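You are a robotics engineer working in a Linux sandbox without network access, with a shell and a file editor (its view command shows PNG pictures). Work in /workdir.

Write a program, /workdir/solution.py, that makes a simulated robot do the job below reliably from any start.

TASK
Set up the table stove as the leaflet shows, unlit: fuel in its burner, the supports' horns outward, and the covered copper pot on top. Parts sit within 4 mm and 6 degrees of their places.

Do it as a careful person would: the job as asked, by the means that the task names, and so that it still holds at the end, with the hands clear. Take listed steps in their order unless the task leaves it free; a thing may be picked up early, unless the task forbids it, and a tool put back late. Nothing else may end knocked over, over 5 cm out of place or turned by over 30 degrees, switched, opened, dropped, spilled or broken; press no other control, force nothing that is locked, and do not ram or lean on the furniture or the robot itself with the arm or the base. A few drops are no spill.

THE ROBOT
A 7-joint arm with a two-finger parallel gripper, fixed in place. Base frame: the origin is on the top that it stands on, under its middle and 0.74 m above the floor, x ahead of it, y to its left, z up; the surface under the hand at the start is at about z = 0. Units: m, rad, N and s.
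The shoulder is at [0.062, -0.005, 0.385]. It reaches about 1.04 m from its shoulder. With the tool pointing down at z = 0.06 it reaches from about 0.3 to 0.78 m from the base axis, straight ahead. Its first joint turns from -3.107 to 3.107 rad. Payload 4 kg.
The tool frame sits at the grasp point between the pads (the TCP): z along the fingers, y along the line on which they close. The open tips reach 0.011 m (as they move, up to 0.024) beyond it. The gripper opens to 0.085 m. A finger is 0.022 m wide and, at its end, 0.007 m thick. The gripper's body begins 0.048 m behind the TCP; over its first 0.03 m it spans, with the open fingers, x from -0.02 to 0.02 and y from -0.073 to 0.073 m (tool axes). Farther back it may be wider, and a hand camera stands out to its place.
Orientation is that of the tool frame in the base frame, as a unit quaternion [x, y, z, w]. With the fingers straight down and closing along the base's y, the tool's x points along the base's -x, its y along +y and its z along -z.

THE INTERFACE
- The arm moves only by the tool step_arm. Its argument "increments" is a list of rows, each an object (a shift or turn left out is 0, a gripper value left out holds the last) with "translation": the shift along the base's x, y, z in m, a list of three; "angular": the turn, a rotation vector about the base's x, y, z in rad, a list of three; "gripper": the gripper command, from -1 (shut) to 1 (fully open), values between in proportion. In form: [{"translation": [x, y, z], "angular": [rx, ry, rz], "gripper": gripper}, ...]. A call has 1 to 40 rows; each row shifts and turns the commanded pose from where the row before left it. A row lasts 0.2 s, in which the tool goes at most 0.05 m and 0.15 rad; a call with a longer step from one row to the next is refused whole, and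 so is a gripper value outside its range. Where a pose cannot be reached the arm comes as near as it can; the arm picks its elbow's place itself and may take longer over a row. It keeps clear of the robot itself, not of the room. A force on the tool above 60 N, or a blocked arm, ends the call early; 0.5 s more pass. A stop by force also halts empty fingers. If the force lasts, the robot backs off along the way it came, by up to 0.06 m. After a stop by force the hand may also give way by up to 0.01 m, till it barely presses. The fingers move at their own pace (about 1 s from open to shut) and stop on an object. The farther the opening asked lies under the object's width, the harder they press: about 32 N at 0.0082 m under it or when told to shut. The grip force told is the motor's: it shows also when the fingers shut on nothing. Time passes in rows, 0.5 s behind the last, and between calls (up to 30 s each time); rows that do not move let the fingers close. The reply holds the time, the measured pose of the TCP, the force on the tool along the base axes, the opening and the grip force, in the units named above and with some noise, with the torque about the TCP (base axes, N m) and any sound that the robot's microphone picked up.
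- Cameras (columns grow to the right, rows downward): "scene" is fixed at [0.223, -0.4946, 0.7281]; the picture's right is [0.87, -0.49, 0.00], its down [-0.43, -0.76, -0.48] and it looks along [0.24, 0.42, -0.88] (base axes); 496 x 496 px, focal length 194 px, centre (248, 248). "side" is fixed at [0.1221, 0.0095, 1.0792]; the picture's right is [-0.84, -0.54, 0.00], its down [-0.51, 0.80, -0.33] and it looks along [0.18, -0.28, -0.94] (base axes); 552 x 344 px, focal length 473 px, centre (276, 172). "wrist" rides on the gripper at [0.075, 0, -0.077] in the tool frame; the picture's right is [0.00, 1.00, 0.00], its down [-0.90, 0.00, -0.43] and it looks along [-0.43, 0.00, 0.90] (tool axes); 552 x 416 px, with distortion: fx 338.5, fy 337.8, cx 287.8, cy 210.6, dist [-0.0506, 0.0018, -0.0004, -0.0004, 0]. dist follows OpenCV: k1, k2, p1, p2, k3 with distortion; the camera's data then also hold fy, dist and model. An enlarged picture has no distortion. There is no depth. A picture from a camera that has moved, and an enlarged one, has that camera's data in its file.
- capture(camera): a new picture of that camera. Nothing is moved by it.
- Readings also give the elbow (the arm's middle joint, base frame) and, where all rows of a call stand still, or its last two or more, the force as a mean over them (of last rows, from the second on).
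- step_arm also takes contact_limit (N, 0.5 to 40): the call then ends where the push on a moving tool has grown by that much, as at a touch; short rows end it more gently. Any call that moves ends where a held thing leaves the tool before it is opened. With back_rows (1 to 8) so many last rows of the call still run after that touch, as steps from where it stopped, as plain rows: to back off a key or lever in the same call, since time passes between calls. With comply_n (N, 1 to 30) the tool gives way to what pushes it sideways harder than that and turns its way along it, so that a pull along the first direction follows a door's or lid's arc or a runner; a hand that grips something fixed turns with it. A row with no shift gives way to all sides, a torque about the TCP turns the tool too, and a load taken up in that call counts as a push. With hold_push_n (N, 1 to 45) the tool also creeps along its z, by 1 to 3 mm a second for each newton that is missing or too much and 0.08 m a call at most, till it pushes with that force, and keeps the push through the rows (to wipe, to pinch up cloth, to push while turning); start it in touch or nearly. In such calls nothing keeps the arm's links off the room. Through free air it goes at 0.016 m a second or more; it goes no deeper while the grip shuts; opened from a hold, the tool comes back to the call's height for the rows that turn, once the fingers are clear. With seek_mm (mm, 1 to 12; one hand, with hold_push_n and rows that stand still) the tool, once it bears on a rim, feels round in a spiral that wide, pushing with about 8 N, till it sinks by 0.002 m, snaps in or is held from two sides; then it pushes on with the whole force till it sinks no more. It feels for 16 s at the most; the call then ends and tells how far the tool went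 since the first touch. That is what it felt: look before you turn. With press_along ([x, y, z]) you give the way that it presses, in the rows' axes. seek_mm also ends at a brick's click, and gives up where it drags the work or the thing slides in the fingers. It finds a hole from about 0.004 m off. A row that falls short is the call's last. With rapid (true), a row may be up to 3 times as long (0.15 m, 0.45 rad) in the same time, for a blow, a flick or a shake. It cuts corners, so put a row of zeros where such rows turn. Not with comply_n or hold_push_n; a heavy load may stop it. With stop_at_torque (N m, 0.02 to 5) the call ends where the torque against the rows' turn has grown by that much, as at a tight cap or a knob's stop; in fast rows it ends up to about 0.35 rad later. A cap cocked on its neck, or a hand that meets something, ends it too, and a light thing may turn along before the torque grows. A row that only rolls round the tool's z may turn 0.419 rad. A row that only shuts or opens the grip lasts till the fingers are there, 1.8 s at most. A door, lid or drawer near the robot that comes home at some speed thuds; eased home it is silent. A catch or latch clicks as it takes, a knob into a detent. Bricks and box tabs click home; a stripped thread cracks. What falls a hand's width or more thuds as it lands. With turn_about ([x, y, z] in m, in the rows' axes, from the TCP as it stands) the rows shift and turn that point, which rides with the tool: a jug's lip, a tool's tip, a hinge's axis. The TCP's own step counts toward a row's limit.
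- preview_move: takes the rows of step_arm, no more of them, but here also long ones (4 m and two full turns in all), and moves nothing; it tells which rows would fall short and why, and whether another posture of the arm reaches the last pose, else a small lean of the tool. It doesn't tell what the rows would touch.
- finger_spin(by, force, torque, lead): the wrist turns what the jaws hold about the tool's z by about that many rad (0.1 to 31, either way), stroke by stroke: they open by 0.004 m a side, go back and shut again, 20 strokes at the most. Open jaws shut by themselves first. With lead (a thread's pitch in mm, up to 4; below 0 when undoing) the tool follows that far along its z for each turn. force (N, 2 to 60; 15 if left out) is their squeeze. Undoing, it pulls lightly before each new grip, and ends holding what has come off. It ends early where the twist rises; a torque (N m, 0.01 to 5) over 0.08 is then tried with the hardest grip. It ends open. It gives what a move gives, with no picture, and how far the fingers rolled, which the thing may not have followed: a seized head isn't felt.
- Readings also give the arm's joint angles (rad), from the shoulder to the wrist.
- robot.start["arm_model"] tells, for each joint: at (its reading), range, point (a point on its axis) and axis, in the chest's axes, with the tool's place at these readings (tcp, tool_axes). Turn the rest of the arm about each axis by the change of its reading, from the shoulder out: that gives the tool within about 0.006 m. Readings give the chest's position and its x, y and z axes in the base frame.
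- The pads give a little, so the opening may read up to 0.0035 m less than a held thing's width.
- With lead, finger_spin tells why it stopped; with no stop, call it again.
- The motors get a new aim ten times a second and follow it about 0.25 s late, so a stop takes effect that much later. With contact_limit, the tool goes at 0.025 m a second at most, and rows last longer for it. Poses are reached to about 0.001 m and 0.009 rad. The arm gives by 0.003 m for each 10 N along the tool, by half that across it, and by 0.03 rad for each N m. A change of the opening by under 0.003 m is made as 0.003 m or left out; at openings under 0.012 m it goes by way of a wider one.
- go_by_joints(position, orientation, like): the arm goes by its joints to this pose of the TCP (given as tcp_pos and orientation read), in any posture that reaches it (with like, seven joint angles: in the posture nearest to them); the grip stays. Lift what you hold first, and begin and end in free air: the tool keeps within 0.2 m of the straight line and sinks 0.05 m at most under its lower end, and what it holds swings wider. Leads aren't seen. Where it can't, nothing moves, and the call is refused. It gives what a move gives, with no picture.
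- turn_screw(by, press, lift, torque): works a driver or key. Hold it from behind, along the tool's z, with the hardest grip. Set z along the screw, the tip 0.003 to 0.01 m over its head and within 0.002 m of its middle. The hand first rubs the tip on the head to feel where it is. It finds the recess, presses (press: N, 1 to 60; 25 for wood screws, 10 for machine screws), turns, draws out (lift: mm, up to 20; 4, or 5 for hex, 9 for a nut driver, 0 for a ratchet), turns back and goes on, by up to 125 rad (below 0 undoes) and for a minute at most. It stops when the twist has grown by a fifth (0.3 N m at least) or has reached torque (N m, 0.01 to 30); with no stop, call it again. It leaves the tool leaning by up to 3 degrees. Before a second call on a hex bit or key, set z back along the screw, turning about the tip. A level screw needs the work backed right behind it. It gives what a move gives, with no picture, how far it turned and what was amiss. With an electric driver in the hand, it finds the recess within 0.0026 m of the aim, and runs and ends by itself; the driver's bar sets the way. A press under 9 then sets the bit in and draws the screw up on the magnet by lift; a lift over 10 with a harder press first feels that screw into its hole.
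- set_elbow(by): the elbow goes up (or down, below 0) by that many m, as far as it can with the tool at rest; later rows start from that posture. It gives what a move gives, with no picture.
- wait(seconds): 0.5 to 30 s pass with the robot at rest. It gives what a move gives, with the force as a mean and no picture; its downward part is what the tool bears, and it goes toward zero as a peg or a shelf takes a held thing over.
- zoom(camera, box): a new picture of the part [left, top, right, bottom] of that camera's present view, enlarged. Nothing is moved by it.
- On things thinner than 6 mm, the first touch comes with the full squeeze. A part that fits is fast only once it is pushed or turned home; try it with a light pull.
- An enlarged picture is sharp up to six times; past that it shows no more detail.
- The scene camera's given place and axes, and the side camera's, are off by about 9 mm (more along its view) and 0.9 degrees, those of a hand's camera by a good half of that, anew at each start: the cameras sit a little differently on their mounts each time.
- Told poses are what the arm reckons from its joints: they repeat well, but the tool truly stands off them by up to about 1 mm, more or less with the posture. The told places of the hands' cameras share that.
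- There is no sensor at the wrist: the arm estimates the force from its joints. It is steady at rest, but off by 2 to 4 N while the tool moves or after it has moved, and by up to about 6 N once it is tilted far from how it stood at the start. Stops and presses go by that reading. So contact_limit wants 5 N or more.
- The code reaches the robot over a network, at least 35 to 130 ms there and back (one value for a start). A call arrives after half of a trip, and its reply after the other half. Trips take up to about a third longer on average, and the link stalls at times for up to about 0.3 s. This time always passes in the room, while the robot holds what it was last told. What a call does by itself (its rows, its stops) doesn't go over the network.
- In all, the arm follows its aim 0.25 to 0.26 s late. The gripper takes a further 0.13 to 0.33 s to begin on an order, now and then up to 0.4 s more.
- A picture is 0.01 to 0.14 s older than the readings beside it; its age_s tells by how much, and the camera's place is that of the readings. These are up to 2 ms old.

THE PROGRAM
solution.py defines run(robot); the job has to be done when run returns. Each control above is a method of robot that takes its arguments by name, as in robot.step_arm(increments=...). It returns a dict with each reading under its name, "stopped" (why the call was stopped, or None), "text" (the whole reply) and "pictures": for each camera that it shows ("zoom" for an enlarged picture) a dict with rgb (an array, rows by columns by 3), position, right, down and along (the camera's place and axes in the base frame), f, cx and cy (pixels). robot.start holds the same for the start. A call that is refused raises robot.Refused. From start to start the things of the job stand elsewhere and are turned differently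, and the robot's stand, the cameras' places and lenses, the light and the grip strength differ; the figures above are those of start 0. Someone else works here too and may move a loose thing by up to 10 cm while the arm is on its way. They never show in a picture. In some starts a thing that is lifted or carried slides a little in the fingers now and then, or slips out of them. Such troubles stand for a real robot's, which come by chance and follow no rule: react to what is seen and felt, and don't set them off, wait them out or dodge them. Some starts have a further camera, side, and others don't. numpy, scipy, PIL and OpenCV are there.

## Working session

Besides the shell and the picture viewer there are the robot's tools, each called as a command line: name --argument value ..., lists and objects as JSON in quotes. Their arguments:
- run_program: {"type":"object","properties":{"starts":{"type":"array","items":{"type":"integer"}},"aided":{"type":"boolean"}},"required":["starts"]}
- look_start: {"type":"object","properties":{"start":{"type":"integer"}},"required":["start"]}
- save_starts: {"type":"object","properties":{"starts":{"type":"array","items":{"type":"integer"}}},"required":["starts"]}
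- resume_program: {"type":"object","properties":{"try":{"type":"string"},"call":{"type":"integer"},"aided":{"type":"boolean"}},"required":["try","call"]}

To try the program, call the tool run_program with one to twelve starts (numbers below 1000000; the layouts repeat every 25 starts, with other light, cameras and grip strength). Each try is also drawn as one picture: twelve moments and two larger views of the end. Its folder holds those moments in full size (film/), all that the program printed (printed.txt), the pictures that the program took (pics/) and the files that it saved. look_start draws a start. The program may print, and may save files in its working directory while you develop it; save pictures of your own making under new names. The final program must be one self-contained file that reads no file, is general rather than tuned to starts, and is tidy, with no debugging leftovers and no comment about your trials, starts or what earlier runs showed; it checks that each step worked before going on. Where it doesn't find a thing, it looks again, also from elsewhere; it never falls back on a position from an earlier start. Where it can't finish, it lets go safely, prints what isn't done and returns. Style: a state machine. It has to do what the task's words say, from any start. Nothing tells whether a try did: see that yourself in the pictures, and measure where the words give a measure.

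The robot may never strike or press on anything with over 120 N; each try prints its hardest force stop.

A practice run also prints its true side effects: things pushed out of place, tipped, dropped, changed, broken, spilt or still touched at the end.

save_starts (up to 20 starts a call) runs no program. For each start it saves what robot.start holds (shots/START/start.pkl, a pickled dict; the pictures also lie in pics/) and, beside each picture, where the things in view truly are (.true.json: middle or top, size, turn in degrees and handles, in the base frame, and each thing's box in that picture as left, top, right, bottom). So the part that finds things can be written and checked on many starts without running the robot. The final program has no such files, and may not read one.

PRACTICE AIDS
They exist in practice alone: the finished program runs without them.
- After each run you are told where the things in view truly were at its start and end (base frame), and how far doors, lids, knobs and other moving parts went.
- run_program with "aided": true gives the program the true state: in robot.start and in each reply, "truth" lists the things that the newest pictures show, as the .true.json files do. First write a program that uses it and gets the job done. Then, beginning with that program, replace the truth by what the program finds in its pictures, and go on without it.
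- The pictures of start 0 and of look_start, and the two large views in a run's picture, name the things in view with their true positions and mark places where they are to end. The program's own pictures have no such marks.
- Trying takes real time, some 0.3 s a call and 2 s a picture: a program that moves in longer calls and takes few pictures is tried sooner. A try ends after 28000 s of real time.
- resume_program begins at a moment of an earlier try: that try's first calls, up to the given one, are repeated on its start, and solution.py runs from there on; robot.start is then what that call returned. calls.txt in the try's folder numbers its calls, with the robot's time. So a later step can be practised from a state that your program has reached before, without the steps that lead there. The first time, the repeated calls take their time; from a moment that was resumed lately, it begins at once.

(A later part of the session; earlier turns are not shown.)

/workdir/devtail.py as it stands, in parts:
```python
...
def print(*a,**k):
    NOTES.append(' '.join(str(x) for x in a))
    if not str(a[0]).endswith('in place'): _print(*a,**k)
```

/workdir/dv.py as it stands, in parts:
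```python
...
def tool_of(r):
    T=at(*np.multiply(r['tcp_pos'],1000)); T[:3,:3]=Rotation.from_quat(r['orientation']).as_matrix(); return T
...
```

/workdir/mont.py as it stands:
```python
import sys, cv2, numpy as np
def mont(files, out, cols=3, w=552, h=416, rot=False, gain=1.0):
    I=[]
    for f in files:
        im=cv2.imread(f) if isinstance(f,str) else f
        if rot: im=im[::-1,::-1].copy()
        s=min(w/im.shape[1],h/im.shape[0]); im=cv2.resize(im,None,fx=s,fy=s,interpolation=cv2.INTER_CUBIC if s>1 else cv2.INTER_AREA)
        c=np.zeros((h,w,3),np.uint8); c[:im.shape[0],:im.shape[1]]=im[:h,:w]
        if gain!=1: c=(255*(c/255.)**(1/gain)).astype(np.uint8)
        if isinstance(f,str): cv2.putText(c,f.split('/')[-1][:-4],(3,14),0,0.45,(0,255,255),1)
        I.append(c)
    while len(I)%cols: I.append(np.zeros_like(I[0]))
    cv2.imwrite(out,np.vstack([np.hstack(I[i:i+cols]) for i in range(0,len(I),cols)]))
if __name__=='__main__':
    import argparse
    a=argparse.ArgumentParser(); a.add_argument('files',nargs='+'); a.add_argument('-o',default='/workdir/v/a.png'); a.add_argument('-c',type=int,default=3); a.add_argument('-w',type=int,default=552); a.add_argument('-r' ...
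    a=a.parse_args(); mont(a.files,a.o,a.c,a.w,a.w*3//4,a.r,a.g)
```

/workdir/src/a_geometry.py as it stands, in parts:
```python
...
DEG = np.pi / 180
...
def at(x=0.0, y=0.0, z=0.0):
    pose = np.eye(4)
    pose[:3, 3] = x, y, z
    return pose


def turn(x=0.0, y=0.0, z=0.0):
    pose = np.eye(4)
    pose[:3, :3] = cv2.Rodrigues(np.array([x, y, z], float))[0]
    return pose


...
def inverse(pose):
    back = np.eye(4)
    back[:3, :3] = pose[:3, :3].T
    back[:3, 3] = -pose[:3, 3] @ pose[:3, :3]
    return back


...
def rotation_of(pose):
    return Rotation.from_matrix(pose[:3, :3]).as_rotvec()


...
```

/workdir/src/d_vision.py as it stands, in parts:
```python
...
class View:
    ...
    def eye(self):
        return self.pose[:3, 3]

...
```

```bash
cd /workdir && cat src/e_plan.py; cat devtail.py; cat dv.py
```

```text
# ---------------------------------------------------------------- the leaflet's steps

@dataclasses.dataclass(frozen=True)
class Step:
    """How one part is held and where it goes. Heights of the grip count from the part's underside."""
    shape: Shape
    seats: list            # its poses on the stove that will do
    entry: float           # how far above its seat it begins to go in
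    play: float            # how far off the middle it may be held as it goes in
    width: float           # between the pads, holding it
    opening: float         # between the pads, before and after
    pinch: float           # the height of the middle of the grip
    tips: float            # the least height of the finger tips
    wall: float = 0.0      # the radius of the wall that it is held by, if it is
    flare: float = 0.0     # how far that wall leans out
    tilts: tuple = (0, 12, 22, 32, 42)


def turned_seats(height, yaws=range(0, 360, 15)):
    return [at(z=height) @ turn(z=yaw * DEG) for yaw in yaws]


STEPS = [
    Step(CUP, turned_seats(34), entry=7, play=0.7, width=50, opening=70, pinch=18, tips=10),
    Step(BLOCK, turned_seats(43.5), entry=15, play=0.9, width=37, opening=56, pinch=23, tips=17),
    Step(SPREADER, turned_seats(34), entry=30, play=0.6, width=70, opening=OPEN, pinch=26, tips=14),
    *[Step(SUPPORT, STOVE_SLOTS, entry=15.5, play=0.4, width=32, opening=48, pinch=68, tips=58)] * 4,
    Step(RING, turned_seats(96.3), entry=10, play=0.7, width=16, opening=38, pinch=8, tips=2, wall=62, tilts=(0, 10, 20)),
    Step(POT, turned_seats(101, (90, 270)), entry=9.5, play=0.8, width=5, opening=30, pinch=44, tips=30, wall=70,
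         flare=10.5 * DEG, tilts=(0, 12, 22, 32)),
    Step(LID, turned_seats(150), entry=7, play=0.8, width=30, opening=56, pinch=26.5, tips=16),
]
APPROACH = 70.0


def grasps(step):
    """Tool poses, in the part's frame, that hold it."""
    for tilt in sorted({side * tilt * DEG for tilt in step.tilts for side in (1, -1)}):
        depth = max((step.pinch - step.tips - 11 * abs(np.sin(tilt))) / np.cos(tilt), 4)
        behind = at(z=depth - tip_reach(step.width))
        if step.wall:
            for yaw, side in itertools.product(np.arange(0, 360, 15) * DEG, (1, -1)):
                yield turn(z=yaw) @ at(step.wall, 0, step.pinch) @ turn(y=step.flare) @ facing(side * np.pi / 2, tilt) @ behind
        else:
            for yaw in (90, 270) if step.shape is SUPPORT else range(0, 360, 15):
                yield at(z=step.pinch) @ facing(yaw * DEG, tilt) @ behind


def clearance(points, things):
    """How near the points come to the things and to the table, up to 40 mm; the last axis but one is searched."""
    gaps = np.minimum(points[..., 2], 40.0)
    for thing in things:
        near = length(points - thing.middle) < thing.shape.reach + 40
        if near.any():
            gaps[near] = np.minimum(gaps[near], thing.distance(points[near]))
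    return gaps.min(-1)


def along_way(points, start, end):
    """The tool's points at poses between two that lie close together."""
    count = int(length(end[:3, 3] - start[:3, 3]) / 8) + 2
    return np.linspace(apply(start, points), apply(end, points), count)


def awkwardness(pose, joints, before):
    """What a pose costs: the way to it, a leaning hand, and joints near their ends."""
    spare = np.minimum(joints - JOINT_LOW, JOINT_HIGH - joints)[[1, 3, 5, 6]]
    return (0.4 * np.abs(joints - before).max() + 6 * between(pose[:3, 2], [0, 0, -1]) ** 2 + 2 * abs(joints[2])
            + 4 * np.maximum(0.25 - spare, 0).sum())


def cheapest(options, rate, enough):
    """The option with the least sum of its own cost, given beside it, and of a further one that is slow to reckon.

    The search ends once `enough` options have proved possible.
    """
    best, least = None, np.inf
    for cost, option in sorted(options, key=lambda entry: entry[0]):
        if cost >= least or not enough:
            break
        cost += rate(option)
        enough -= cost < np.inf
        if cost < least:
            best, least = option, cost
    return best, least


def tightness(gap, least):
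    return np.inf if gap < least else 12 / (gap + 2)


def plan_route(arm, goal, points, things, floor):
    """Poses that lead the tool's points to the goal, clear of the things and, between the ends, above the floor."""

    def gaps_along(poses):
        joints = [arm.joints if pose is arm.pose else posture(pose) for pose in poses]
        if any(angles is None for angles in joints):
            return np.array([40, -np.inf, 40])
        way = np.vstack([np.linspace(a, b, int(np.abs(b - a).max() / 0.035) + 2) for a, b in zip(joints, joints[1:])])
        return clearance(np.array([apply(tool_pose(angles), points) for angles in way]), things)

    def is_clear(poses, wanted):
        gaps = gaps_along(poses)
        return gaps.min() > min(wanted, gaps[0], gaps[-1]) - 2

    def toward_free_ring(pose, pull, radius):
        return at(*pull * unit(around_arm(radius, azimuth(pose[:3, 3])) - pose[:3, 3] * [1, 1, 0])) @ pose

    def climb(pose, height):
        """From a pose up to the height: straight, aslant, or first out from under what overhangs it."""
        lift = height - apply(pose, points)[:, 2].min()
        if lift < 4:
            return [pose]
        aside = [toward_free_ring(pose, pull, 450) for pull in (0, 25, 50, 100)]
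        ways = [[pose, at(z=lift) @ low] for low in aside] + [[pose, low, at(z=lift) @ low] for low in aside[1:]]
        ways = [(way, gaps_along(way)) for way in ways if posture(way[-1]) is not None]
        return next((way for wanted in (22, 8) for way, gaps in ways
                     if gaps[-1] > wanted and gaps.min() > min(wanted / 2, gaps[0]) - 2), None)

    def crossing(start, end, pull):
        first, last = arm.joints if start is arm.pose else posture(start), posture(end)
        change = np.abs(last - first)
        count = int(max(change[0] / 1.0, change[3] / 0.6, pull > 0)) + 1
        poses = [toward_free_ring(tool_pose(first + (last - first) * k / count), pull, 300) for k in range(1, count)]
        for pose, height in zip(poses, np.linspace(start[2, 3], end[2, 3], count + 1)[1:]):
            pose[2, 3] = max(pose[2, 3], height)
        return [start, *(pose for pose in poses if posture(pose) is not None), end]

    if posture(goal) is None:
        return None
    if length(goal[:2, 3] - arm.pose[:2, 3]) < 50 and is_clear([arm.pose, goal], 15):
        return [goal]
    for height in floor + np.array([0, 25, 50, 90, 140, 200]):
        up, down = climb(arm.pose, height), climb(goal, height)
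        for pull in (0, 90) if up and down else ():
            across = crossing(up[-1], down[-1], pull)
            if is_clear(across, 22):
                return up[1:] + across[1:-1] + down[::-1]
    return None


# ---- dev logging
import pickle, time, traceback
class Tap:
    def __init__(s, robot): s._r=robot; s.start=robot.start; s.Refused=robot.Refused; s.log=[('start',{},robot.start)]
    def __getattr__(s,name):
        f=getattr(s._r,name)
        def call(**kw):
            try: r=f(**kw)
            except s.Refused as e:
                s.log.append((name,kw,str(e))); print('#%d REFUSED'%(len(s.log)-1),name,str(e)[:80],np.round(kw.get('like',0),2)); raise
            s.log.append((name,kw,r))
            if r.get('stopped'): (print if 'changed by as much' not in r['stopped'] else lambda *a:NOTES.append(a[0]+' touch '+str(r['force'])))('#%d'%(len(s.log)-1),name,'stopped:',r['stopped'][:150],r['width'])
            return r
        return call
def run(robot):
    np.set_printoptions(precision=2,suppress=True,linewidth=200)
    t=Tap(robot); w=time.time()
    try:
        hooks(t)
        Job(t).run()
    except Exception: traceback.print_exc(file=__import__('sys').stdout)
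    finally:
        pickle.dump(t.log,open('log.pkl','wb')); open('notes.txt','w').write('\n'.join(x for i,x in enumerate(NOTES) if not i or x!=NOTES[i-1])); print('calls',len(t.log),'t',[e[2]['t'] for e in t.log if isinstance(e[2],dict) and 't' in e[2]][-1],'wall %.0f'%(time.time()-w))
def hooks(t):
    def wrapm(name,after):
        f=getattr(Job,name)
        def g(self,*a,**k):
            before=dict(self.__dict__)
            try: r=None; r=f(self,*a,**k); return r
            finally:
                try: after(self,before,r,*a)
                except Exception as e: print('hook',name,repr(e))
        g.__name__=name; setattr(Job,name,g)
    def six(T): return np.r_[T[:3,3],rotation_of(T)/DEG].round(1).tolist()
    def n(): return '#%d'%(len(t.log)-1)
    def mh(s,b,r,view):
        P=at(z=15); d=inverse(P)@s.hold@inverse(b['hold'])@P
        note(n(),'hold',six(d),'q %.2f w %.1f'%(view.edge_match(s.part,s.others(s.part)),s.arm.width))
    def note(*a): t.notes.append(' '.join(str(x) for x in a))
    t.notes=NOTES
    wrapm('measure_hold',mh)
    wrapm('see_stove',lambda s,b,r,view:note('   stove',six(inverse(s.stove.pose)@r),'q %.2f'%view.edge_match(Thing(s.stove.shape,r),s.others(s.stove))))
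    wrapm('height_over',lambda s,b,r,T:note(n(),'at',six(inverse(T)@s.arm.pose@s.hold)))
    wrapm('check',lambda s,b,r:note(n(),'check',six(s.debug[0]),np.round(np.hstack(s.debug[1:]),2)))
    wrapm('pick',lambda s,b,r:note(n(),'picked',s.step.shape.name,round(s.debug[0],2),six(s.debug[1])) if r else 0)
    wrapm('measure',lambda s,b,r:print('mount',six(s.mount),'found',len(s.loose),s.rack is not None))
NOTES=[]
_print=print
def print(*a,**k):
    NOTES.append(' '.join(str(x) for x in a))
    if not str(a[0]).endswith('in place'): _print(*a,**k)
import pickle, time, sys
from prog import *
from mont import mont
np.set_printoptions(precision=2,suppress=True,linewidth=200)
FULL=rack_with(RACK_SLOTS)
SH={s.name:s for s in (BASE,CUP,BLOCK,SPREADER,SUPPORT,RING,POT,LID,RACK,LEAFLET)}
def tool_of(r):
    T=at(*np.multiply(r['tcp_pos'],1000)); T[:3,:3]=Rotation.from_quat(r['orientation']).as_matrix(); return T
def view_of(e,table=TABLE_GREEN,mount=np.eye(4)): return View(e['pic'],table,mount,tool_of(e['r']),1000*e['r']['width'])
def true_things(truths):
    out={}
    for tr in truths:
        for t in tr or []:
            if t['name'] in SH:
                c=np.multiply(t['centre'],1000); s=SH[t['name']]
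                z=t['foot_top_z'][0]*1000
                if s is SUPPORT and abs(z-6.5)<1: z=6.5
                out[(t['name'],round(c[0]/8),round(c[1]/8))]=Thing(s,at(c[0],c[1],z)@turn(z=t['yaw']*DEG+(np.pi/2 if s in (LEAFLET,RACK) else 0)))
    return list(out.values())
def draw(view,things,others=(),k=2,crop=None,gamma=1.5,match=True):
    im=(255*(np.clip(view.rgb[...,::-1],0,255)/255)**(1/gamma)).astype(np.uint8)
    im=cv2.resize(im,None,fx=k,fy=k,interpolation=cv2.INTER_CUBIC)
    E=[view.edge_points(t,[o for o in list(things)+list(others) if o is not t]) for t in things]; P=np.vstack([e[0] for e in E]); N=np.vstack([e[1] for e in E]); a,c=view.match(P,N,2.5); c=c*4; U=view.pixels(P)
    for u,n,a_,c_ in zip(U,N,a,c):
        col=(0,255,0) if c_>2 and abs(a_)<1 else (0,255,255) if c_>2 else (0,0,255)
        cv2.circle(im,tuple(np.round(((u+0.5)*k-0.5)*16).astype(int)),12,col,-1,cv2.LINE_AA,4)
    if crop is not None and len(U):
        m=((U.min(0)+U.max(0))/2*k).astype(int); h=int(max((U.max(0)-U.min(0)).max()/2*k+crop,20))
        im=im[max(m[1]-h,0):m[1]+h,max(m[0]-h,0):m[0]+h]
    return im
def dataset():
    "start -> (views, true things), with calibrated mounts"
    cal=pickle.load(open('cal.pkl','rb')); D={}
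    for s in cal:
        f=f'runs/010_start{s}/log.pkl' if s>2 else 'runs/008_start2/log.pkl'
        L=pickle.load(open(f,'rb')); L=[e for e in L if e['tag'] in('base','survey','cup','block','spreader','ring','lid','pot')]
        V=[]; table=view_of(L[0]).table
        for e in L:
            v=view_of(e,table); v.pose=v.told@cal[s][0]; v.tag=e['tag']; v.mount=cal[s][0]; v.truth=true_things([e['truth']]); V.append(v)
        T=true_things([e['truth'] for e in L])
        for t in T:
            if t.shape is BASE: t.pose=cal[s][1]
        D[s]=V,T
    return D
SH.update({s.name:s for s in (STAND,POST,WALL)})
def thing_of(t):
    s=SH[t[0]]
    for n,p in t[2]: s=s.plus(SH[n],p)
    return Thing(s,t[1])
def snap_view(e,mount=None): return View(e['pic'],e['table'],e['mount'] if mount is None else mount,e['tool'],e['width'])
def snaps(run): return pickle.load(open(f'snaps/{run}.pkl','rb'))
def six(T): return np.r_[T[:3,3],rotation_of(T)/DEG].round(1)
```

```bash
cd /workdir && cat src/f_job.py
```

```text
# ---------------------------------------------------------------- the job

GOOD, FAIR = 0.55, 0.35
PATIENCE = 8
UPRIGHT = [np.eye(4)]


class Job:
    """The state machine. Each state is a method that returns the next one."""

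    def __init__(self, robot):
        self.arm = Arm(robot)
        self.mount, self.table = np.eye(4), None
        self.camera = inverse(self.arm.pose) @ View(robot.start['pictures']['wrist']).told
        self.fixed_cameras = [name for name in robot.start['pictures'] if name != 'wrist']
        self.views = []
        self.fixtures = [Thing(STAND, np.eye(4)), Thing(POST, at(-48, 172))]
        self.stove = self.rack = self.leaflet = None
        self.loose, self.last_seen = {}, {}
        self.full_slots, self.taken_seats = list(RACK_SLOTS), []
        self.steps = list(STEPS)
        self.centre = np.eye(4)
        self.part = self.hold = None
        self.hold_match = 0
        self.setbacks = 0

    def run(self):
        state = self.survey
        while state:
            try:
                state = state()
            except (Trouble, self.arm.robot.Refused) as trouble:
                print(f'{state.__name__}: {trouble}')
                self.setbacks += 1
                state = self.recover if self.setbacks <= PATIENCE else None

    # ------------------------------------------------------------ what is known of the room

    @property
    def step(self):
        return self.steps[0]

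    @property
    def from_rack(self):
        """Whether the step's part still stands in the holder."""
        return self.step.shape is SUPPORT and len(self.full_slots) == self.steps.count(self.step)

    @property
    def source(self):
        """The thing that the step's part is, or stands in."""
        return self.rack if self.from_rack else self.loose.get(self.step.shape)

    def things(self, *but):
        known = [*self.fixtures, self.stove, self.rack, *self.loose.values()]
        return [thing for thing in known if thing is not None and thing not in but]

    def others(self, thing):
        """All that may hide a thing, the part in the hand included."""
        held = [self.part] if self.hold is not None and thing is not self.part else []
        return self.things(thing) + held

    def seats(self):
        """The part's poses on the stove that will do; pot and lid follow the part under them."""
        centre = self.centre if self.step.shape in (POT, LID) else np.eye(4)
        return [centre @ seat for seat in self.step.seats
                if self.step.shape is not SUPPORT or all(length(seat[:3, 3] - other) > 20 for other in self.taken_seats)]

    def tool_points(self):
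        points = hand_points(round(self.arm.width))
        if self.hold is None:
            return points
        return np.vstack([points, apply(self.hold, self.part.shape.corners[::3])])

    def is_gripping(self):
        return self.arm.squeeze > 5 and abs(self.arm.width - self.step.width) < min(3.5, self.step.width / 2)

    # ------------------------------------------------------------ moving and looking

    def travel(self, goal):
        floor = 110 if self.hold is None else 72
        route = plan_route(self.arm, goal, self.tool_points(), self.things(), floor)
        if route is None:
            raise Trouble('no clear way')
        for pose in route:
            self.arm.swing(pose)

    def slide(self, goal, **feeling):
        self.arm.slide(goal, **feeling)
        if self.arm.stopped:
            raise Trouble(self.arm.stopped)

    def look(self):
        view = View(self.arm.picture('wrist'), self.table, self.mount, self.arm.pose, self.arm.width)
        if self.table is None:
            self.table = view.table
        self.views = self.views[-11:] + [view]
        if self.hold is not None:
            self.part.pose = self.arm.pose @ self.hold
        return view

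    def look_at(self, target, distance, spin=None, tilt=25):
        """A picture of a point; `spin` asks for the camera's side, in degrees from straight outward."""
        options = []
        for own_spin, own_tilt in itertools.product(range(-150, 151, 30), (0, 12, 25, 38, 50)):
            turned = facing(azimuth(target) + own_spin * DEG, own_tilt * DEG)
            camera = turned @ self.camera
            pose = at(*(target - distance * (camera[:3, 2] - 0.08 * camera[:3, 1]) - camera[:3, 3])) @ turned
            joints = posture(pose)
            if joints is not None:
                cost = 0.5 * np.abs(joints - self.arm.joints).max() if spin is None else abs(own_spin - spin) / 30
                options.append((cost + abs(own_tilt - tilt) / 12 + 2 * abs(joints[2]), pose))
        pose, _ = cheapest(options, lambda pose: tightness(clearance(apply(pose, self.tool_points()), self.things()), 30), 4)
        if pose is None:
            raise Trouble('no place to look from')
        self.travel(pose)
        return self.look()

    def best_detection(self, views, shape, poses, centre, reach, but=None):
        best, others = (GOOD, None), self.others(but)
        for view in views:
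            quality, thing = detect(view, shape, poses, others, centre, reach)
            if quality > best[0]:
                best = quality, thing
                if quality > 0.7 and view.share_in_sight(thing, others) > 0.95:
                    break
        return best[1]

    def confirm(self, view, thing):
        """Whether a resting thing is seen at or near its place, which is then corrected."""
        trial = Thing(thing.shape, thing.pose)
        if settle(view, trial, self.others(thing), 6) < GOOD:
            trial = self.best_detection([view], thing.shape, [thing.pose], thing.middle, 140, thing)
        if trial:
            thing.pose = trial.pose
        return trial is not None

    def review(self, view, *but):
        """Follows those things in the view that have been moved."""
        for thing in [self.rack, *self.loose.values()]:
            if thing and thing not in but and view.share_in_sight(thing, self.others(thing)) > 0.6:
                self.confirm(view, thing)

    def measure_hold(self, view):
        """Fits the part in the hand, where it may have slid or swung between the pads."""
        part, others = self.part, self.others(self.part)
        grip = self.arm.pose @ at(z=tip_reach(self.arm.width) - 10)
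        spread = np.array([1, 0.8, 1, 0.02, 0.03, 0.02])
        if self.hold_match and not self.step.wall:
            spread *= [1, 0.3, 1, 0, 1, 0]

        def refined(pose):
            thing = fit([view], Thing(part.shape, pose), others, grip, spread, (6, 4, 2.5, 2))
            return view.edge_match(thing, others), thing.pose

        match, pose = refined(part.pose)
        sags = np.arange(-3, 4, 1.5) * DEG if self.step.wall else [0]
        while match < (0.9 * self.hold_match or 0.8):
            slid = max(map(refined, slipped_poses(view, Thing(part.shape, pose), others, grip, sags)), key=lambda entry: entry[0])
            if slid[0] < match + 0.08:
                break
            match, pose = slid
        if not self.hold_match or match > view.edge_match(part, others) + 0.08:
            part.pose, self.hold, self.hold_match = pose, inverse(self.arm.pose) @ pose, match

    def see_stove(self, view):
        """Where the stove appears in this view; the small errors that the picture has, it has for a held part, too."""
        seen = Thing(self.stove.shape, self.stove.pose)
        fit([view], seen, self.others(self.stove), seen.pose @ at(z=PLATE_TOP), [2, 2, 1, 0.004, 0.004, 0.01])
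        return seen.pose

    # ------------------------------------------------------------ planning

    def plan_grasp(self, part):
        step, things, others = self.step, self.things(), self.things(self.source)
        options = []
        for grasp in grasps(step):
            pose = part.pose @ grasp
            joints = posture(pose)
            if joints is not None:
                options.append((awkwardness(pose, joints, self.arm.joints), (grasp, joints)))

        def rate(option):
            grasp, joints = option
            pose = part.pose @ grasp
            way = along_way(hand_points(round(step.opening)), pose @ at(z=-APPROACH), pose)
            if posture(pose @ at(z=-APPROACH)) is None or posture(at(z=60) @ pose) is None or clearance(way, things).min() < 1.5:
                return np.inf
            return tightness(clearance(way, others).min(), 1.5) + self.plan_place(inverse(grasp), joints, others, 2, 1)[1]

        best, _ = cheapest(options, rate, 14)
        if best is None:
            raise Trouble(f'no way to take the {step.shape.name}')
        return best[0]

    def plan_place(self, hold, joints_before, things, enough, least):
        step, options = self.step, []
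        for seat in self.seats():
            pose = self.stove.pose @ seat @ inverse(hold)
            joints = posture(pose)
            if joints is not None:
                options.append((awkwardness(pose, joints, joints_before), seat))

        def rate(seat):
            pose = self.stove.pose @ seat @ inverse(hold)
            above, behind = at(z=step.entry + 30) @ pose, pose @ at(z=-APPROACH)
            if posture(above) is None or posture(behind) is None:
                return np.inf
            ways = [along_way(hand_points(round(step.width)), above, pose), along_way(hand_points(round(step.opening)), behind, pose)]
            return tightness(clearance(np.vstack(ways), things).min(), least)

        return cheapest(options, rate, enough)

    # ------------------------------------------------------------ states

    def survey(self):
        """Finds the base, and looks over the table to both sides of it."""
        side, ahead = 90 * np.sign(self.arm.joints[6]), azimuth(self.arm.pose[:3, 3])
        self.stove = None
        views = [self.look_at(around_arm(450, ahead), 600, side)]
        views += [View(self.arm.picture(name)) for name in self.fixed_cameras]
        quality, base = max((detect(view, BASE, UPRIGHT, self.things(), around_arm(400, ahead), 600) for view in views),
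                            key=lambda entry: entry[0])
        if quality < FAIR:
            raise Trouble('the stove base is not to be seen')
        self.stove = base
        angles = azimuth(base.middle) + np.array([-0.6, 0, 0.6])
        for angle in angles if angles[1] > ahead else angles[::-1]:
            self.look_at(around_arm(450, angle), 600, side)
        return self.measure

    def measure(self):
        """Learns from the base how the camera truly sits on the hand, then finds the leaflet and the parts."""
        side = np.sign(self.arm.joints[6])
        base, close = self.stove, []
        for spin, tilt in ((90, 25), (30, 0), (-30, 25), (-120, 0)):
            view = self.look_at(base.middle, 270, side * spin, tilt)
            _, seen = detect(view, BASE, UPRIGHT, [], base.middle, 130)
            if seen is None:
                raise Trouble('the stove base is not where it was')
            seen.pose = turned_like(seen.pose, base.pose)
            trials = [fit([view], Thing(BASE, at(*(lift * unit(view.eye - seen.middle))) @ seen.pose), [], at(*seen.middle),
                          [8, 8, 8, 0.01, 0.01, 0.04], (12, 8, 5, 3, 2)) for lift in (-16, 0, 16)]
            best = max(trials, key=lambda trial: view.edge_match(trial, []))
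            if not close:
                base.pose = seen.pose
            view.pose = base.pose @ inverse(best.pose) @ view.pose
            close.append(view)
        mount = calibrate(close, base, [], self.mount)
        if min(view.edge_match(base, []) for view in close) < GOOD:
            raise Trouble('the views of the base disagree')
        self.mount = mount
        for view in self.views:
            view.pose = view.told @ mount
        self.leaflet = detect_leaflet(self.views, base)
        if self.leaflet is None:
            raise Trouble('the leaflet is not to be seen')
        self.fixtures += [self.leaflet, Thing(WALL, self.leaflet.pose)]
        base.pose = turned_like(base.pose, self.leaflet.pose)
        for shape in (POT, LID, RING, SPREADER, CUP, BLOCK):
            thing = self.best_detection(self.views, shape, UPRIGHT, base.middle, 620)
            if thing:
                self.loose[shape] = thing
        self.rack = self.best_detection(self.views, rack_with(self.full_slots), UPRIGHT, base.middle, 450)
        return self.choose

    def choose(self):
        if not self.steps:
            return self.finish
        return self.pick if self.source else self.find

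    def find(self):
        """Looks for the step's part: round the place where it was last, then all over the table."""
        shape = rack_with(self.full_slots) if self.from_rack else self.step.shape
        poses = UPRIGHT if self.from_rack else rests(shape, 0) + rests(shape, PLATE_TOP)
        last = self.last_seen.get(self.step.shape)
        lookouts = [] if last is None else [(last * [1, 1, 0], 380, None), (last * [1, 1, 0], 380, 0)]
        lookouts += [(around_arm(420, azimuth(self.stove.middle) + angle), 520, None) for angle in (0, 0.55, 1.0, -0.55, -1.0)]
        self.arm.grip(OPEN)
        for target, distance, spin in lookouts:
            view = self.look_at(target, distance, spin)
            self.review(view)
            thing = self.best_detection([view], shape, poses, target, distance)
            if thing and self.from_rack:
                self.rack = thing
            elif thing:
                self.loose[shape] = thing
            if thing:
                return self.pick
        raise Trouble(f'the {shape.name} is not to be seen')

    def pick(self):
        step, source = self.step, self.source
        slot = min(self.full_slots, key=lambda slot: length((source.pose @ slot)[:2, 3])) if self.from_rack else np.eye(4)
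        rest = rack_with([other for other in self.full_slots if other is not slot])
        self.arm.grip(step.opening)
        for _ in range(4):
            part = Thing(step.shape, source.pose @ slot)
            grasp = self.plan_grasp(part)
            planned = part.pose @ grasp
            self.travel(planned @ at(z=-APPROACH))
            view = self.look()
            self.last_seen[step.shape] = source.middle
            if not self.confirm(view, source):
                self.forget_source()
                raise Trouble(f'the {step.shape.name} is not where it was')
            self.review(view, source)
            part.pose = source.pose @ slot
            if self.from_rack:
                fit([view], part, [Thing(rest, source.pose)], part.pose, [1, 1, 0, 0.015, 0.005, 0.015], (4, 3, 2))
            pose = part.pose @ grasp
            way = along_way(hand_points(round(step.opening)), pose @ at(z=-APPROACH), pose)
            if alike(pose, planned, 12, 9 * DEG) and clearance(way, self.things()).min() > 0.5:
                break
        else:
            raise Trouble(f'no steady sight of the {step.shape.name}')
        self.slide(pose @ at(z=15 - APPROACH))
        self.slide(pose, pace=5, contact_limit=10)
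        view, beside = self.look(), [Thing(rest, source.pose)] if self.from_rack else []
        fit([view], part, beside, at(*part.middle), [1, 1, 0, 0, 0, 0.005])
        self.debug = view.edge_match(part, beside), inverse(pose) @ part.pose @ grasp
        if view.edge_match(part, beside) < 0.3:
            raise Trouble(f'the {step.shape.name} is not between the fingers')
        self.arm.grip(0)
        if not self.is_gripping():
            raise Trouble(f'the fingers missed the {step.shape.name}')
        if self.from_rack:
            self.full_slots, self.rack.shape = [other for other in self.full_slots if other is not slot], rest
        else:
            self.forget_source()
        x, _, z = (inverse(self.arm.pose) @ part.pose @ grasp)[:3, 3]
        self.part, self.hold, self.hold_match = part, at(x, 0, z) @ inverse(grasp), 0
        self.slide(at(z=35) @ self.arm.pose, pace=10)
        if not self.is_gripping():
            raise Trouble(f'the {step.shape.name} has slipped')
        self.measure_hold(self.look())
        return self.place

    def forget_source(self):
        if self.from_rack:
            self.rack = None
        else:
            del self.loose[self.step.shape]

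    def place(self):
        step = self.step
        seat, _ = self.plan_place(self.hold, self.arm.joints, self.things(), 5, -1)
        if seat is None:
            raise Trouble(f'no way to set the {step.shape.name} down')
        self.travel(at(z=step.entry + 28) @ self.stove.pose @ seat @ inverse(self.hold))
        for height in (12, 7):
            view, hold = self.look(), self.hold
            self.measure_hold(view)
            if not alike(hold, self.hold, 4, 4 * DEG):
                return self.place
            target = self.see_stove(view) @ seat
            self.slide(at(z=step.entry + height) @ target @ inverse(self.hold), pace=8)
        for height in (4, 3, 2, 2):
            self.slide(at(z=step.entry + height) @ target @ inverse(self.hold), pace=8)
            if length((self.arm.pose @ self.hold - target)[:2, 3]) < step.play:
                break
        for push in (9, 14):
            aim = min(self.height_over(target), 0) - 4
            self.arm.slide(at(z=aim - self.height_over(target)) @ self.arm.pose, pace=3, contact_limit=push)
            if aim + 1.5 < self.height_over(target) < 2 or not self.is_gripping():
                break
        if self.height_over(target) > 2.5 or not self.is_gripping():
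            raise Trouble(f'the {step.shape.name} stops {self.height_over(target):.0f} mm short')
        self.arm.grip(step.opening)
        self.part.pose, self.hold = self.stove.pose @ seat, None
        self.last_seen[step.shape] = self.part.middle
        self.slide(self.arm.pose @ at(z=-APPROACH))
        return self.check

    def height_over(self, target):
        return (self.arm.pose @ self.hold - target)[2, 3]

    def check(self):
        """Sees whether the part that was let go sits in its place."""
        step, view = self.step, self.look()
        seat = inverse(self.stove.pose) @ self.part.pose
        stove = Thing(self.stove.shape, self.stove.pose)
        both = Thing(stove.shape.plus(step.shape, seat), stove.pose)
        fit([view], both, self.things(self.stove), stove.pose @ at(z=PLATE_TOP), [2, 2, 1, 0.004, 0.004, 0.01])
        stove.pose = both.pose
        seen = Thing(step.shape, stove.pose @ seat)
        others = [stove, *self.things(self.stove)]
        fit([view], seen, others, seen.pose, [2, 2, 0.5, 0.02, 0.02, 0.03])
        error = inverse(stove.pose @ seat) @ seen.pose
        self.debug = error, view.edge_match(seen, others), view.colour_match(seen, others)[0]
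        if view.edge_match(seen, others) < FAIR:
            raise Trouble(f'the {step.shape.name} is not in its place')
        self.centre = at(*(seat @ error)[:2, 3])
        self.stove.shape = self.stove.shape.plus(step.shape, self.centre @ at(*-seat[:2, 3]) @ seat)
        if step.shape is SUPPORT:
            self.taken_seats.append(seat[:3, 3])
        print(f'{step.shape.name}: in place')
        self.steps.pop(0)
        self.setbacks = 0
        return self.choose

    def recover(self):
        """Gets clear after a setback, and takes the job up again where it stands."""
        if self.leaflet is None:
            return self.survey
        if self.hold is not None and self.is_gripping():
            self.slide(at(z=25) @ self.arm.pose)
            return self.place
        if self.hold is not None:
            self.last_seen[self.step.shape] = apply(self.arm.pose @ self.hold, self.part.shape.middle)
            self.hold = None
        self.arm.grip(self.step.opening)
        if clearance(apply(self.arm.pose, self.tool_points()), self.things()) < 35:
            self.slide(self.arm.pose @ at(z=-50))
        return self.choose

    def finish(self):
        self.slide(at(z=60) @ self.arm.pose)
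        print('The stove is set up.')


def run(robot):
    Job(robot).run()
```

```bash
cd /workdir && ls runs | tail -30; cat > t.py <<'EOF'
import pickle, numpy as np
from dv import *
np.set_printoptions(precision=6,suppress=True)
L=pickle.load(open('runs/014_start101/log.pkl','rb'))
k=0
for i,(n,kw,r) in enumerate(L[:40]):
    if isinstance(r,dict):
        if n=='capture' and k<2:
            k+=1
            p=r['pictures'][kw['camera']]
            print(i,n,{a:(b if a!='rgb' else b.shape) for a,b in p.items()}); print({a:b for a,b in r.items() if a!='pictures'})
        elif i<3: print(i,n,{a:b for a,b in r.items() if a!='pictures'}, list(r.get('pictures',{})))
EOF
python t.py
```

```text
010_start27
010_start28
010_start29
010_start30
010_start31
010_start32
010_start33
010_start34
010_start35
010_start36
011_start2
012_start2
013_start11
013_start14
013_start22
013_start4
013_start5
013_start6
014_start101
014_start103
014_start107
014_start108
014_start109
014_start11
014_start110
014_start112
014_start113
014_start115
014_start116
014_start14
0 start {'stopped': None, 'text': 't: 0.0\ntcp_pos: [0.3978, -0.3178, 0.296]\norientation: [0.001, 1.0, -0.001, 0.0]\nforce: [0.0, 0.0, 0.0]\ntorque: [0.0, 0.0, 0.0]\nwidth: 0.0853\ngripper_force: 0.1\njoint angles: [-0.689, 0.466, 0.101, 1.621, -0.052, 1.056, -2.337]\nelbow: [0.203, -0.1251, 0.76]\nchest position: [-0.0001, -0.0001, 0.3847]\nchest axes: [[1.0, 0.0, 0.0], [0.0, 1.0, 0.0], [0.0, 0.0, 1.0]]', 't': 0.0, 'tcp_pos': [0.3978, -0.3178, 0.296], 'orientation': [0.001, 1.0, -0.001, 0.0], 'force': [0.0, 0.0, 0.0], 'torque': [0.0, 0.0, 0.0], 'width': 0.0853, 'gripper_force': 0.1, 'joint angles': [-0.689, 0.466, 0.101, 1.621, -0.052, 1.056, -2.337], 'elbow': [0.203, -0.1251, 0.76], 'chest position': [-0.0001, -0.0001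, 0.3847], 'chest axes': [[1.0, 0.0, 0.0], [0.0, 1.0, 0.0], [0.0, 0.0, 1.0]], 'arm_model': {'at': [-0.68853, 0.4667, 0.10193, 1.62089, -0.05201, 1.05592, -2.33769], 'range': [[-3.05433, 3.05433], [-2.19911, 2.19911], [-3.05433, 3.05433], [0.03491, 2.53073], [-3.05433, 3.05433], [-2.04204, 2.04204], [-3.05433, 3.05433]], 'point': [[0.06, 0.0, -0.1283], [0.0566, -0.0042, 0.0], [0.1256, -0.0692, 0.1879], [0.2032, -0.1248, 0.3755], [0.3334, -0.2512, 0.2727], [0.3974, -0.3176, 0.2206], [0.3976, -0.3177, 0.0532]], 'axis': [[0.0, 0.0, 1.0], [0.6354, 0.7722, 0.0], [-0.3474, 0.2859, -0.8931], [0.7023, 0.7104, -0.0458], [-0.6032, 0.628, 0.4917], [0.721, 0.6929, -0.0005], [-0.0003, 0.001, 1.0]], 'slides': [False, False, False, False, False, False, False], 'tcp': [0.3976, -0.3178, -0.0889], 'tool_axes': [[-1.0, 0.0014, -0.0003], [0.0014, 1.0, -0.001], [0.0003, -0.001, -1.0]]}} ['scene', 'wrist', 'side']
1 go_by_joints {'stopped': None, 'text': 't: 3.0\ntcp_pos: [0.4426, -0.2524, 0.4952]\norientation: [-0.389, 0.896, -0.085, -0.197]\nforce: [-1.5, -1.7, -0.3]\ntorque: [0.22, -0.27, -0.08]\nwidth: 0.0853\ngripper_force: 0.0\njoint angles: [-0.307, 0.449, 0.031, 1.082, 0.389, 1.778, -1.937]\nelbow: [0.2329, -0.061, 0.7641]\nchest position: [-0.0001, -0.0001, 0.3847]\nchest axes: [[1.0, 0.0, 0.0], [0.0, 1.0, 0.0], [0.0, 0.0, 1.0]]', 't': 3.0, 'tcp_pos': [0.4426, -0.2524, 0.4952], 'orientation': [-0.389, 0.896, -0.085, -0.197], 'force': [-1.5, -1.7, -0.3], 'torque': [0.22, -0.27, -0.08], 'width': 0.0853, 'gripper_force': 0.0, 'joint angles': [-0.307, 0.449, 0.031, 1.082, 0.389, 1.778, -1.937], 'elbow': [0.2329, -0.061, 0.7641], 'chest position': [-0.0001, -0.0001, 0.3847], 'chest axes': [[1.0, 0.0, 0.0], [0.0, 1.0, 0.0], [0.0, 0.0, 1.0]]} []
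2 capture {'position': array([ 0.4187, -0.2776,  0.6003]), 'right': array([-0.7286,  0.6849,  0.0005]), 'down': array([0.6849, 0.7286, 0.0119]), 'along': array([ 0.0078,  0.0091, -0.9999]), 'f': 338.5, 'cx': 287.8, 'cy': 210.6, 'fy': 337.8, 'dist': array([-0.0506,  0.0018, -0.0004, -0.0004,  0.    ]), 'model': 'radial', 'age_s': 0.117, 'rgb': (416, 552, 3)}
{'stopped': None, 'text': 'taken', 'taken': ''}
3 capture {'position': array([ 0.4005, -0.4949,  0.5676]), 'right': array([ 0.9955, -0.0946,  0.    ]), 'down': array([-0.0869, -0.9142, -0.3958]), 'along': array([ 0.0375,  0.394 , -0.9184]), 'f': 201.6, 'cx': 248.0, 'cy': 248.0, 'age_s': 0.12, 'rgb': (496, 496, 3)}
{'stopped': None, 'text': 'taken', 'taken': ''}
```

```bash
cd /workdir && cat > t.py <<'EOF'
import pickle, numpy as np
from dv import *
np.set_printoptions(precision=2,suppress=True)
def told(p):
    axes=np.stack([p[n] for n in('right','down','along')],1)
    return at(*np.multiply(p['position'],1000))@turn(*Rotation.from_matrix(axes).as_rotvec())
def six2(T): return np.r_[T[:3,3],rotation_of(T)/DEG].round(2)
for run in ('014_start101','013_start22'):
    L=pickle.load(open(f'runs/{run}/log.pkl','rb'))
    C0=inverse(tool_of(L[0][2]))@told(L[0][2]['pictures']['wrist'])
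    print(run,six2(C0))
    last=None;k=0
    for i,(n,kw,r) in enumerate(L[:110]):
        if not isinstance(r,dict): continue
        if n=='capture' and kw['camera']=='wrist':
            T=told(r['pictures']['wrist'])@inverse(C0)
            nx=L[i+1]
            s=''
            if nx[0]=='step_arm' and 'gripper' in nx[1]['increments'][0]: s='next '+str(six2(inverse(tool_of(nx[2]))@T))
            print(i,lastn[:4],six2(inverse(last)@T),s)
        elif 'tcp_pos' in r: last=tool_of(r); lastn=n
EOF
python t.py
```

```text
014_start101 [ 76.6    0.49 -80.3  -20.05 -19.93  88.42]
2 go_b [-0.99 -0.35 -0.54  0.04  0.03  0.12] 
6 go_b [-0.98 -0.62 -0.43  0.04 -0.03  0.02] 
8 go_b [-1.35 -0.28 -0.5  -0.05  0.01  0.01] 
10 go_b [-0.49  0.49 -0.33  0.07  0.14 -0.01] 
12 go_b [-0.83  0.27 -0.9  -0.14 -0.05  0.11] 
14 go_b [-0.62 -1.22 -0.1   0.08 -0.07  0.07] 
16 go_b [ 0.23 -1.5  -0.12  0.12  0.01  0.08] 
18 go_b [ 1.59 -0.4   0.26  0.03 -0.01  0.04] next [ 1.72 -0.34  0.55  0.13  0.06 -0.03]
22 go_b [-0.23  0.39  0.15  0.04  0.05  0.02] 
25 step [-0.36  0.27 -0.26  0.1   0.09 -0.04] next [-0.17  0.19  0.04 -0.03  0.12  0.07]
28 step [-0.36  0.15  0.11 -0.01  0.15  0.09] 
32 go_b [ 0.84 -0.6   0.37  0.15 -0.01 -0.02] 
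34 step [ 0.61 -0.4   0.55  0.03  0.03  0.06] 
43 step [ 0.79 -0.25  0.47  0.05 -0.02  0.12] next [ 0.85 -0.15  0.38  0.05 -0.02  0.12]
48 go_b [-0.25  0.08 -0.16  0.11  0.    0.06] 
51 step [0.05 0.1  0.05 0.06 0.08 0.06] next [0.2  0.14 0.39 0.06 0.08 0.06]
54 step [-0.62  0.08  0.32  0.07  0.09  0.1 ] 
57 go_b [ 0.76 -0.08  0.19  0.01  0.12  0.11] 
59 step [ 1.2  -0.17  0.33  0.03 -0.    0.07] 
65 step [ 0.95 -0.01  0.65  0.1   0.08 -0.01] next [ 0.94 -0.11  0.65  0.1  -0.08 -0.01]
69 go_b [ 1.21 -0.86  0.33  0.13 -0.08  0.1 ] 
72 step [ 1.33 -0.95 -0.09  0.04  0.02 -0.01] next [ 1.26 -1.44  0.41  0.15  0.07 -0.01]
75 step [ 1.2  -0.94  0.52  0.17 -0.03  0.  ] 
80 go_b [ 1.19 -0.9   0.18  0.01  0.03  0.03] 
82 step [ 1.03 -1.29 -0.04  0.13 -0.06  0.06] 
89 step [ 1.28 -1.14  0.84  0.12 -0.08  0.06] next [ 1.36 -1.07  0.34  0.08  0.03  0.06]
93 go_b [-0.28 -0.07  0.21  0.14  0.03  0.  ] next [ 0.34  0.13 -0.13  0.15  0.02  0.12]
98 go_b [-0.96 -0.44 -0.37 -0.04 -0.02  0.01] next [-0.94 -0.51 -0.57  0.06  0.02  0.03]
102 go_b [-0.09  0.32  0.2   0.09 -0.03  0.12] 
105 step [ 0.04  0.2   0.06  0.06  0.02 -0.03] next [-0.01  0.29  0.37  0.07  0.02  0.09]
108 step [-0.    0.08  0.62  0.13  0.04  0.03] 
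013_start22 [ 76.    -0.3  -79.8  -20.   -20.05  88.41]
2 go_b [-0.39 -0.9  -0.43  0.01  0.05  0.01] 
6 go_b [-0.33 -0.22 -0.26  0.    0.09  0.03] 
8 go_b [-0.07 -0.85 -0.57 -0.    0.14  0.02] 
10 go_b [ 0.96 -0.25  0.3  -0.1   0.1  -0.03] 
12 go_b [ 0.16 -0.85 -0.38 -0.01  0.12  0.01] 
14 go_b [ 2.09 -0.15 -0.07 -0.05  0.07 -0.06] 
17 go_b [ 1.23  0.72 -0.03 -0.11 -0.06  0.07] 
19 go_b [ 0.46  1.44 -0.1  -0.01 -0.07  0.07] next [ 0.46  1.44 -0.1  -0.01 -0.07 -0.09]
23 go_b [-0.11  1.12 -0.27 -0.09 -0.05 -0.02] 
26 step [-0.21  0.63 -0.49 -0.08 -0.05  0.02] next [-0.61  0.42 -0.27 -0.14  0.36 -0.19]
29 step [-0.21  1.2  -0.19 -0.04 -0.04 -0.09] 
33 go_b [ 0.35  1.4  -0.46 -0.01  0.05 -0.02] 
35 step [0.22 1.56 0.27 0.02 0.01 0.09] 
41 step [ 0.27  1.76 -0.27 -0.07  0.06  0.01] next [ 0.22  1.66 -0.48 -0.07  0.06  0.01]
45 go_b [ 1.52  1.23 -0.37 -0.1   0.05 -0.05] 
48 step [ 1.05  1.3  -0.08  0.01 -0.01  0.06] next [ 0.92  1.48  0.22  0.01 -0.01  0.06]
51 step [ 0.88  1.45 -0.63 -0.12  0.01  0.09] 
54 go_b [ 1.26  1.69 -0.36 -0.03 -0.03 -0.07] 
56 step [ 1.35  1.23 -0.03 -0.02  0.01 -0.04] 
62 step [ 1.4   1.53 -0.19 -0.08  0.04 -0.03] next [ 1.35  1.44 -0.59 -0.08  0.04 -0.03]
66 go_b [ 1.31  1.91 -0.33 -0.01  0.02  0.01] 
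69 step [ 1.31  1.1   0.04 -0.12  0.07  0.  ] next [ 1.39  1.98 -0.28 -0.16  0.07 -0.32]
72 step [ 1.1   1.37 -0.22  0.02  0.04 -0.01] 
76 go_b [ 1.27  1.69 -0.62 -0.01  0.    0.01] 
78 step [ 1.28  1.49 -0.64 -0.06  0.06  0.03] 
85 step [ 1.2   1.66 -0.35 -0.01 -0.01  0.03] next [ 1.61  1.24 -0.44 -0.02  0.   -0.06]
88 go_b [ 2.01  0.16  0.01 -0.14  0.09  0.03] 
91 step [ 2.07  0.23 -0.25  0.02  0.11 -0.02] next [ 2.13  0.31 -0.35 -0.13  0.04 -0.02]
94 step [ 2.   -0.19 -0.14  0.01  0.12 -0.02] 
98 go_b [ 2.36 -0.6  -0.33 -0.14  0.03 -0.07] 
100 step [ 2.06 -0.23  0.11  0.    0.12  0.06] 
109 step [ 2.18 -0.37 -0.32 -0.09  0.15  0.05] next [ 2.33 -0.36 -0.72  0.02  0.1   0.05]
```

```bash
cd /workdir && cat > t.py <<'EOF'
import pickle, numpy as np,glob
from dv import *
np.set_printoptions(precision=2,suppress=True)
def told(p):
    axes=np.stack([p[n] for n in('right','down','along')],1)
    return at(*np.multiply(p['position'],1000))@turn(*Rotation.from_matrix(axes).as_rotvec())
for run in sorted(glob.glob('runs/014*'))[:8]+['runs/013_start22']:
    L=pickle.load(open(f'{run}/log.pkl','rb'))
    P=[]
    for i,(n,kw,r) in enumerate(L):
        if not isinstance(r,dict): continue
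        if n=='capture' and kw['camera']=='wrist': P.append((last,told(r['pictures']['wrist']),J))
        elif 'tcp_pos' in r: last=tool_of(r); J=r['joint angles']
    A=np.vstack([np.hstack([T[:3,:3],np.eye(3)]) for T,C,_ in P]); y=np.hstack([C[:3,3]-T[:3,3] for T,C,_ in P])
    x,*_=np.linalg.lstsq(A,y,rcond=None); r=(y-A@x).reshape(-1,3)
    x0,*_=np.linalg.lstsq(A[:,:3],y,rcond=None); r0=(y-A[:,:3]@x0).reshape(-1,3)
    R=np.array([rotation_of(inverse(T)@C@inverse(inverse(P[0][0])@P[0][1]))/DEG for T,C,_ in P])
    print(run[5:],len(P),x,'res',r.std(0),'| rigid',x0,r0.std(0),'rot',R.std(0))
EOF
python t.py
```

```text
014_start101 70 [ 76.91  -0.01 -81.5    0.51   0.85  -1.33] res [0.17 0.21 0.23] | rigid [ 76.86  -0.22 -80.2 ] [0.39 0.31 0.22] rot [0.05 0.06 0.05]
014_start103 41 [ 77.3   -0.04 -81.25  -0.66   0.5   -1.1 ] res [0.17 0.18 0.15] | rigid [ 76.9   -0.38 -80.19] [0.3  0.31 0.15] rot [0.07 0.07 0.04]
014_start107 12 [ 76.99   0.05 -81.78   1.24  -0.28  -2.07] res [0.11 0.21 0.18] | rigid [ 76.75   0.72 -80.04] [0.44 0.82 0.18] rot [0.04 0.04 0.05]
014_start108 72 [ 76.91  -0.03 -81.6    0.49   0.72  -1.29] res [0.19 0.17 0.18] | rigid [ 76.78  -0.28 -80.33] [0.34 0.24 0.19] rot [0.09 0.07 0.05]
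014_start109 54 [ 76.96  -0.   -81.32  -0.66   0.5   -0.92] res [0.18 0.18 0.16] | rigid [ 76.72  -0.03 -80.38] [0.37 0.27 0.15] rot [0.08 0.07 0.05]
014_start11 84 [ 76.91  -0.   -81.59  -0.78  -0.71  -1.53] res [0.18 0.19 0.22] | rigid [ 76.94   0.4  -80.11] [0.4  0.36 0.22] rot [0.06 0.06 0.05]
014_start110 79 [ 76.93   0.01 -81.85   0.76   0.45  -1.52] res [0.23 0.19 0.19] | rigid [ 76.72   0.04 -80.35] [0.33 0.21 0.2 ] rot [0.09 0.07 0.04]
014_start112 11 [ 76.98  -0.03 -81.9   -0.46  -0.91  -1.77] res [0.18 0.11 0.19] | rigid [ 76.64   0.33 -80.21] [0.4  0.43 0.18] rot [0.04 0.08 0.04]
013_start22 72 [ 76.88   0.01 -81.45   1.13  -0.19  -1.45] res [0.2 0.2 0.2] | rigid [ 76.95  -0.15 -80.01] [0.31 0.31 0.2 ] rot [0.05 0.06 0.05]
```

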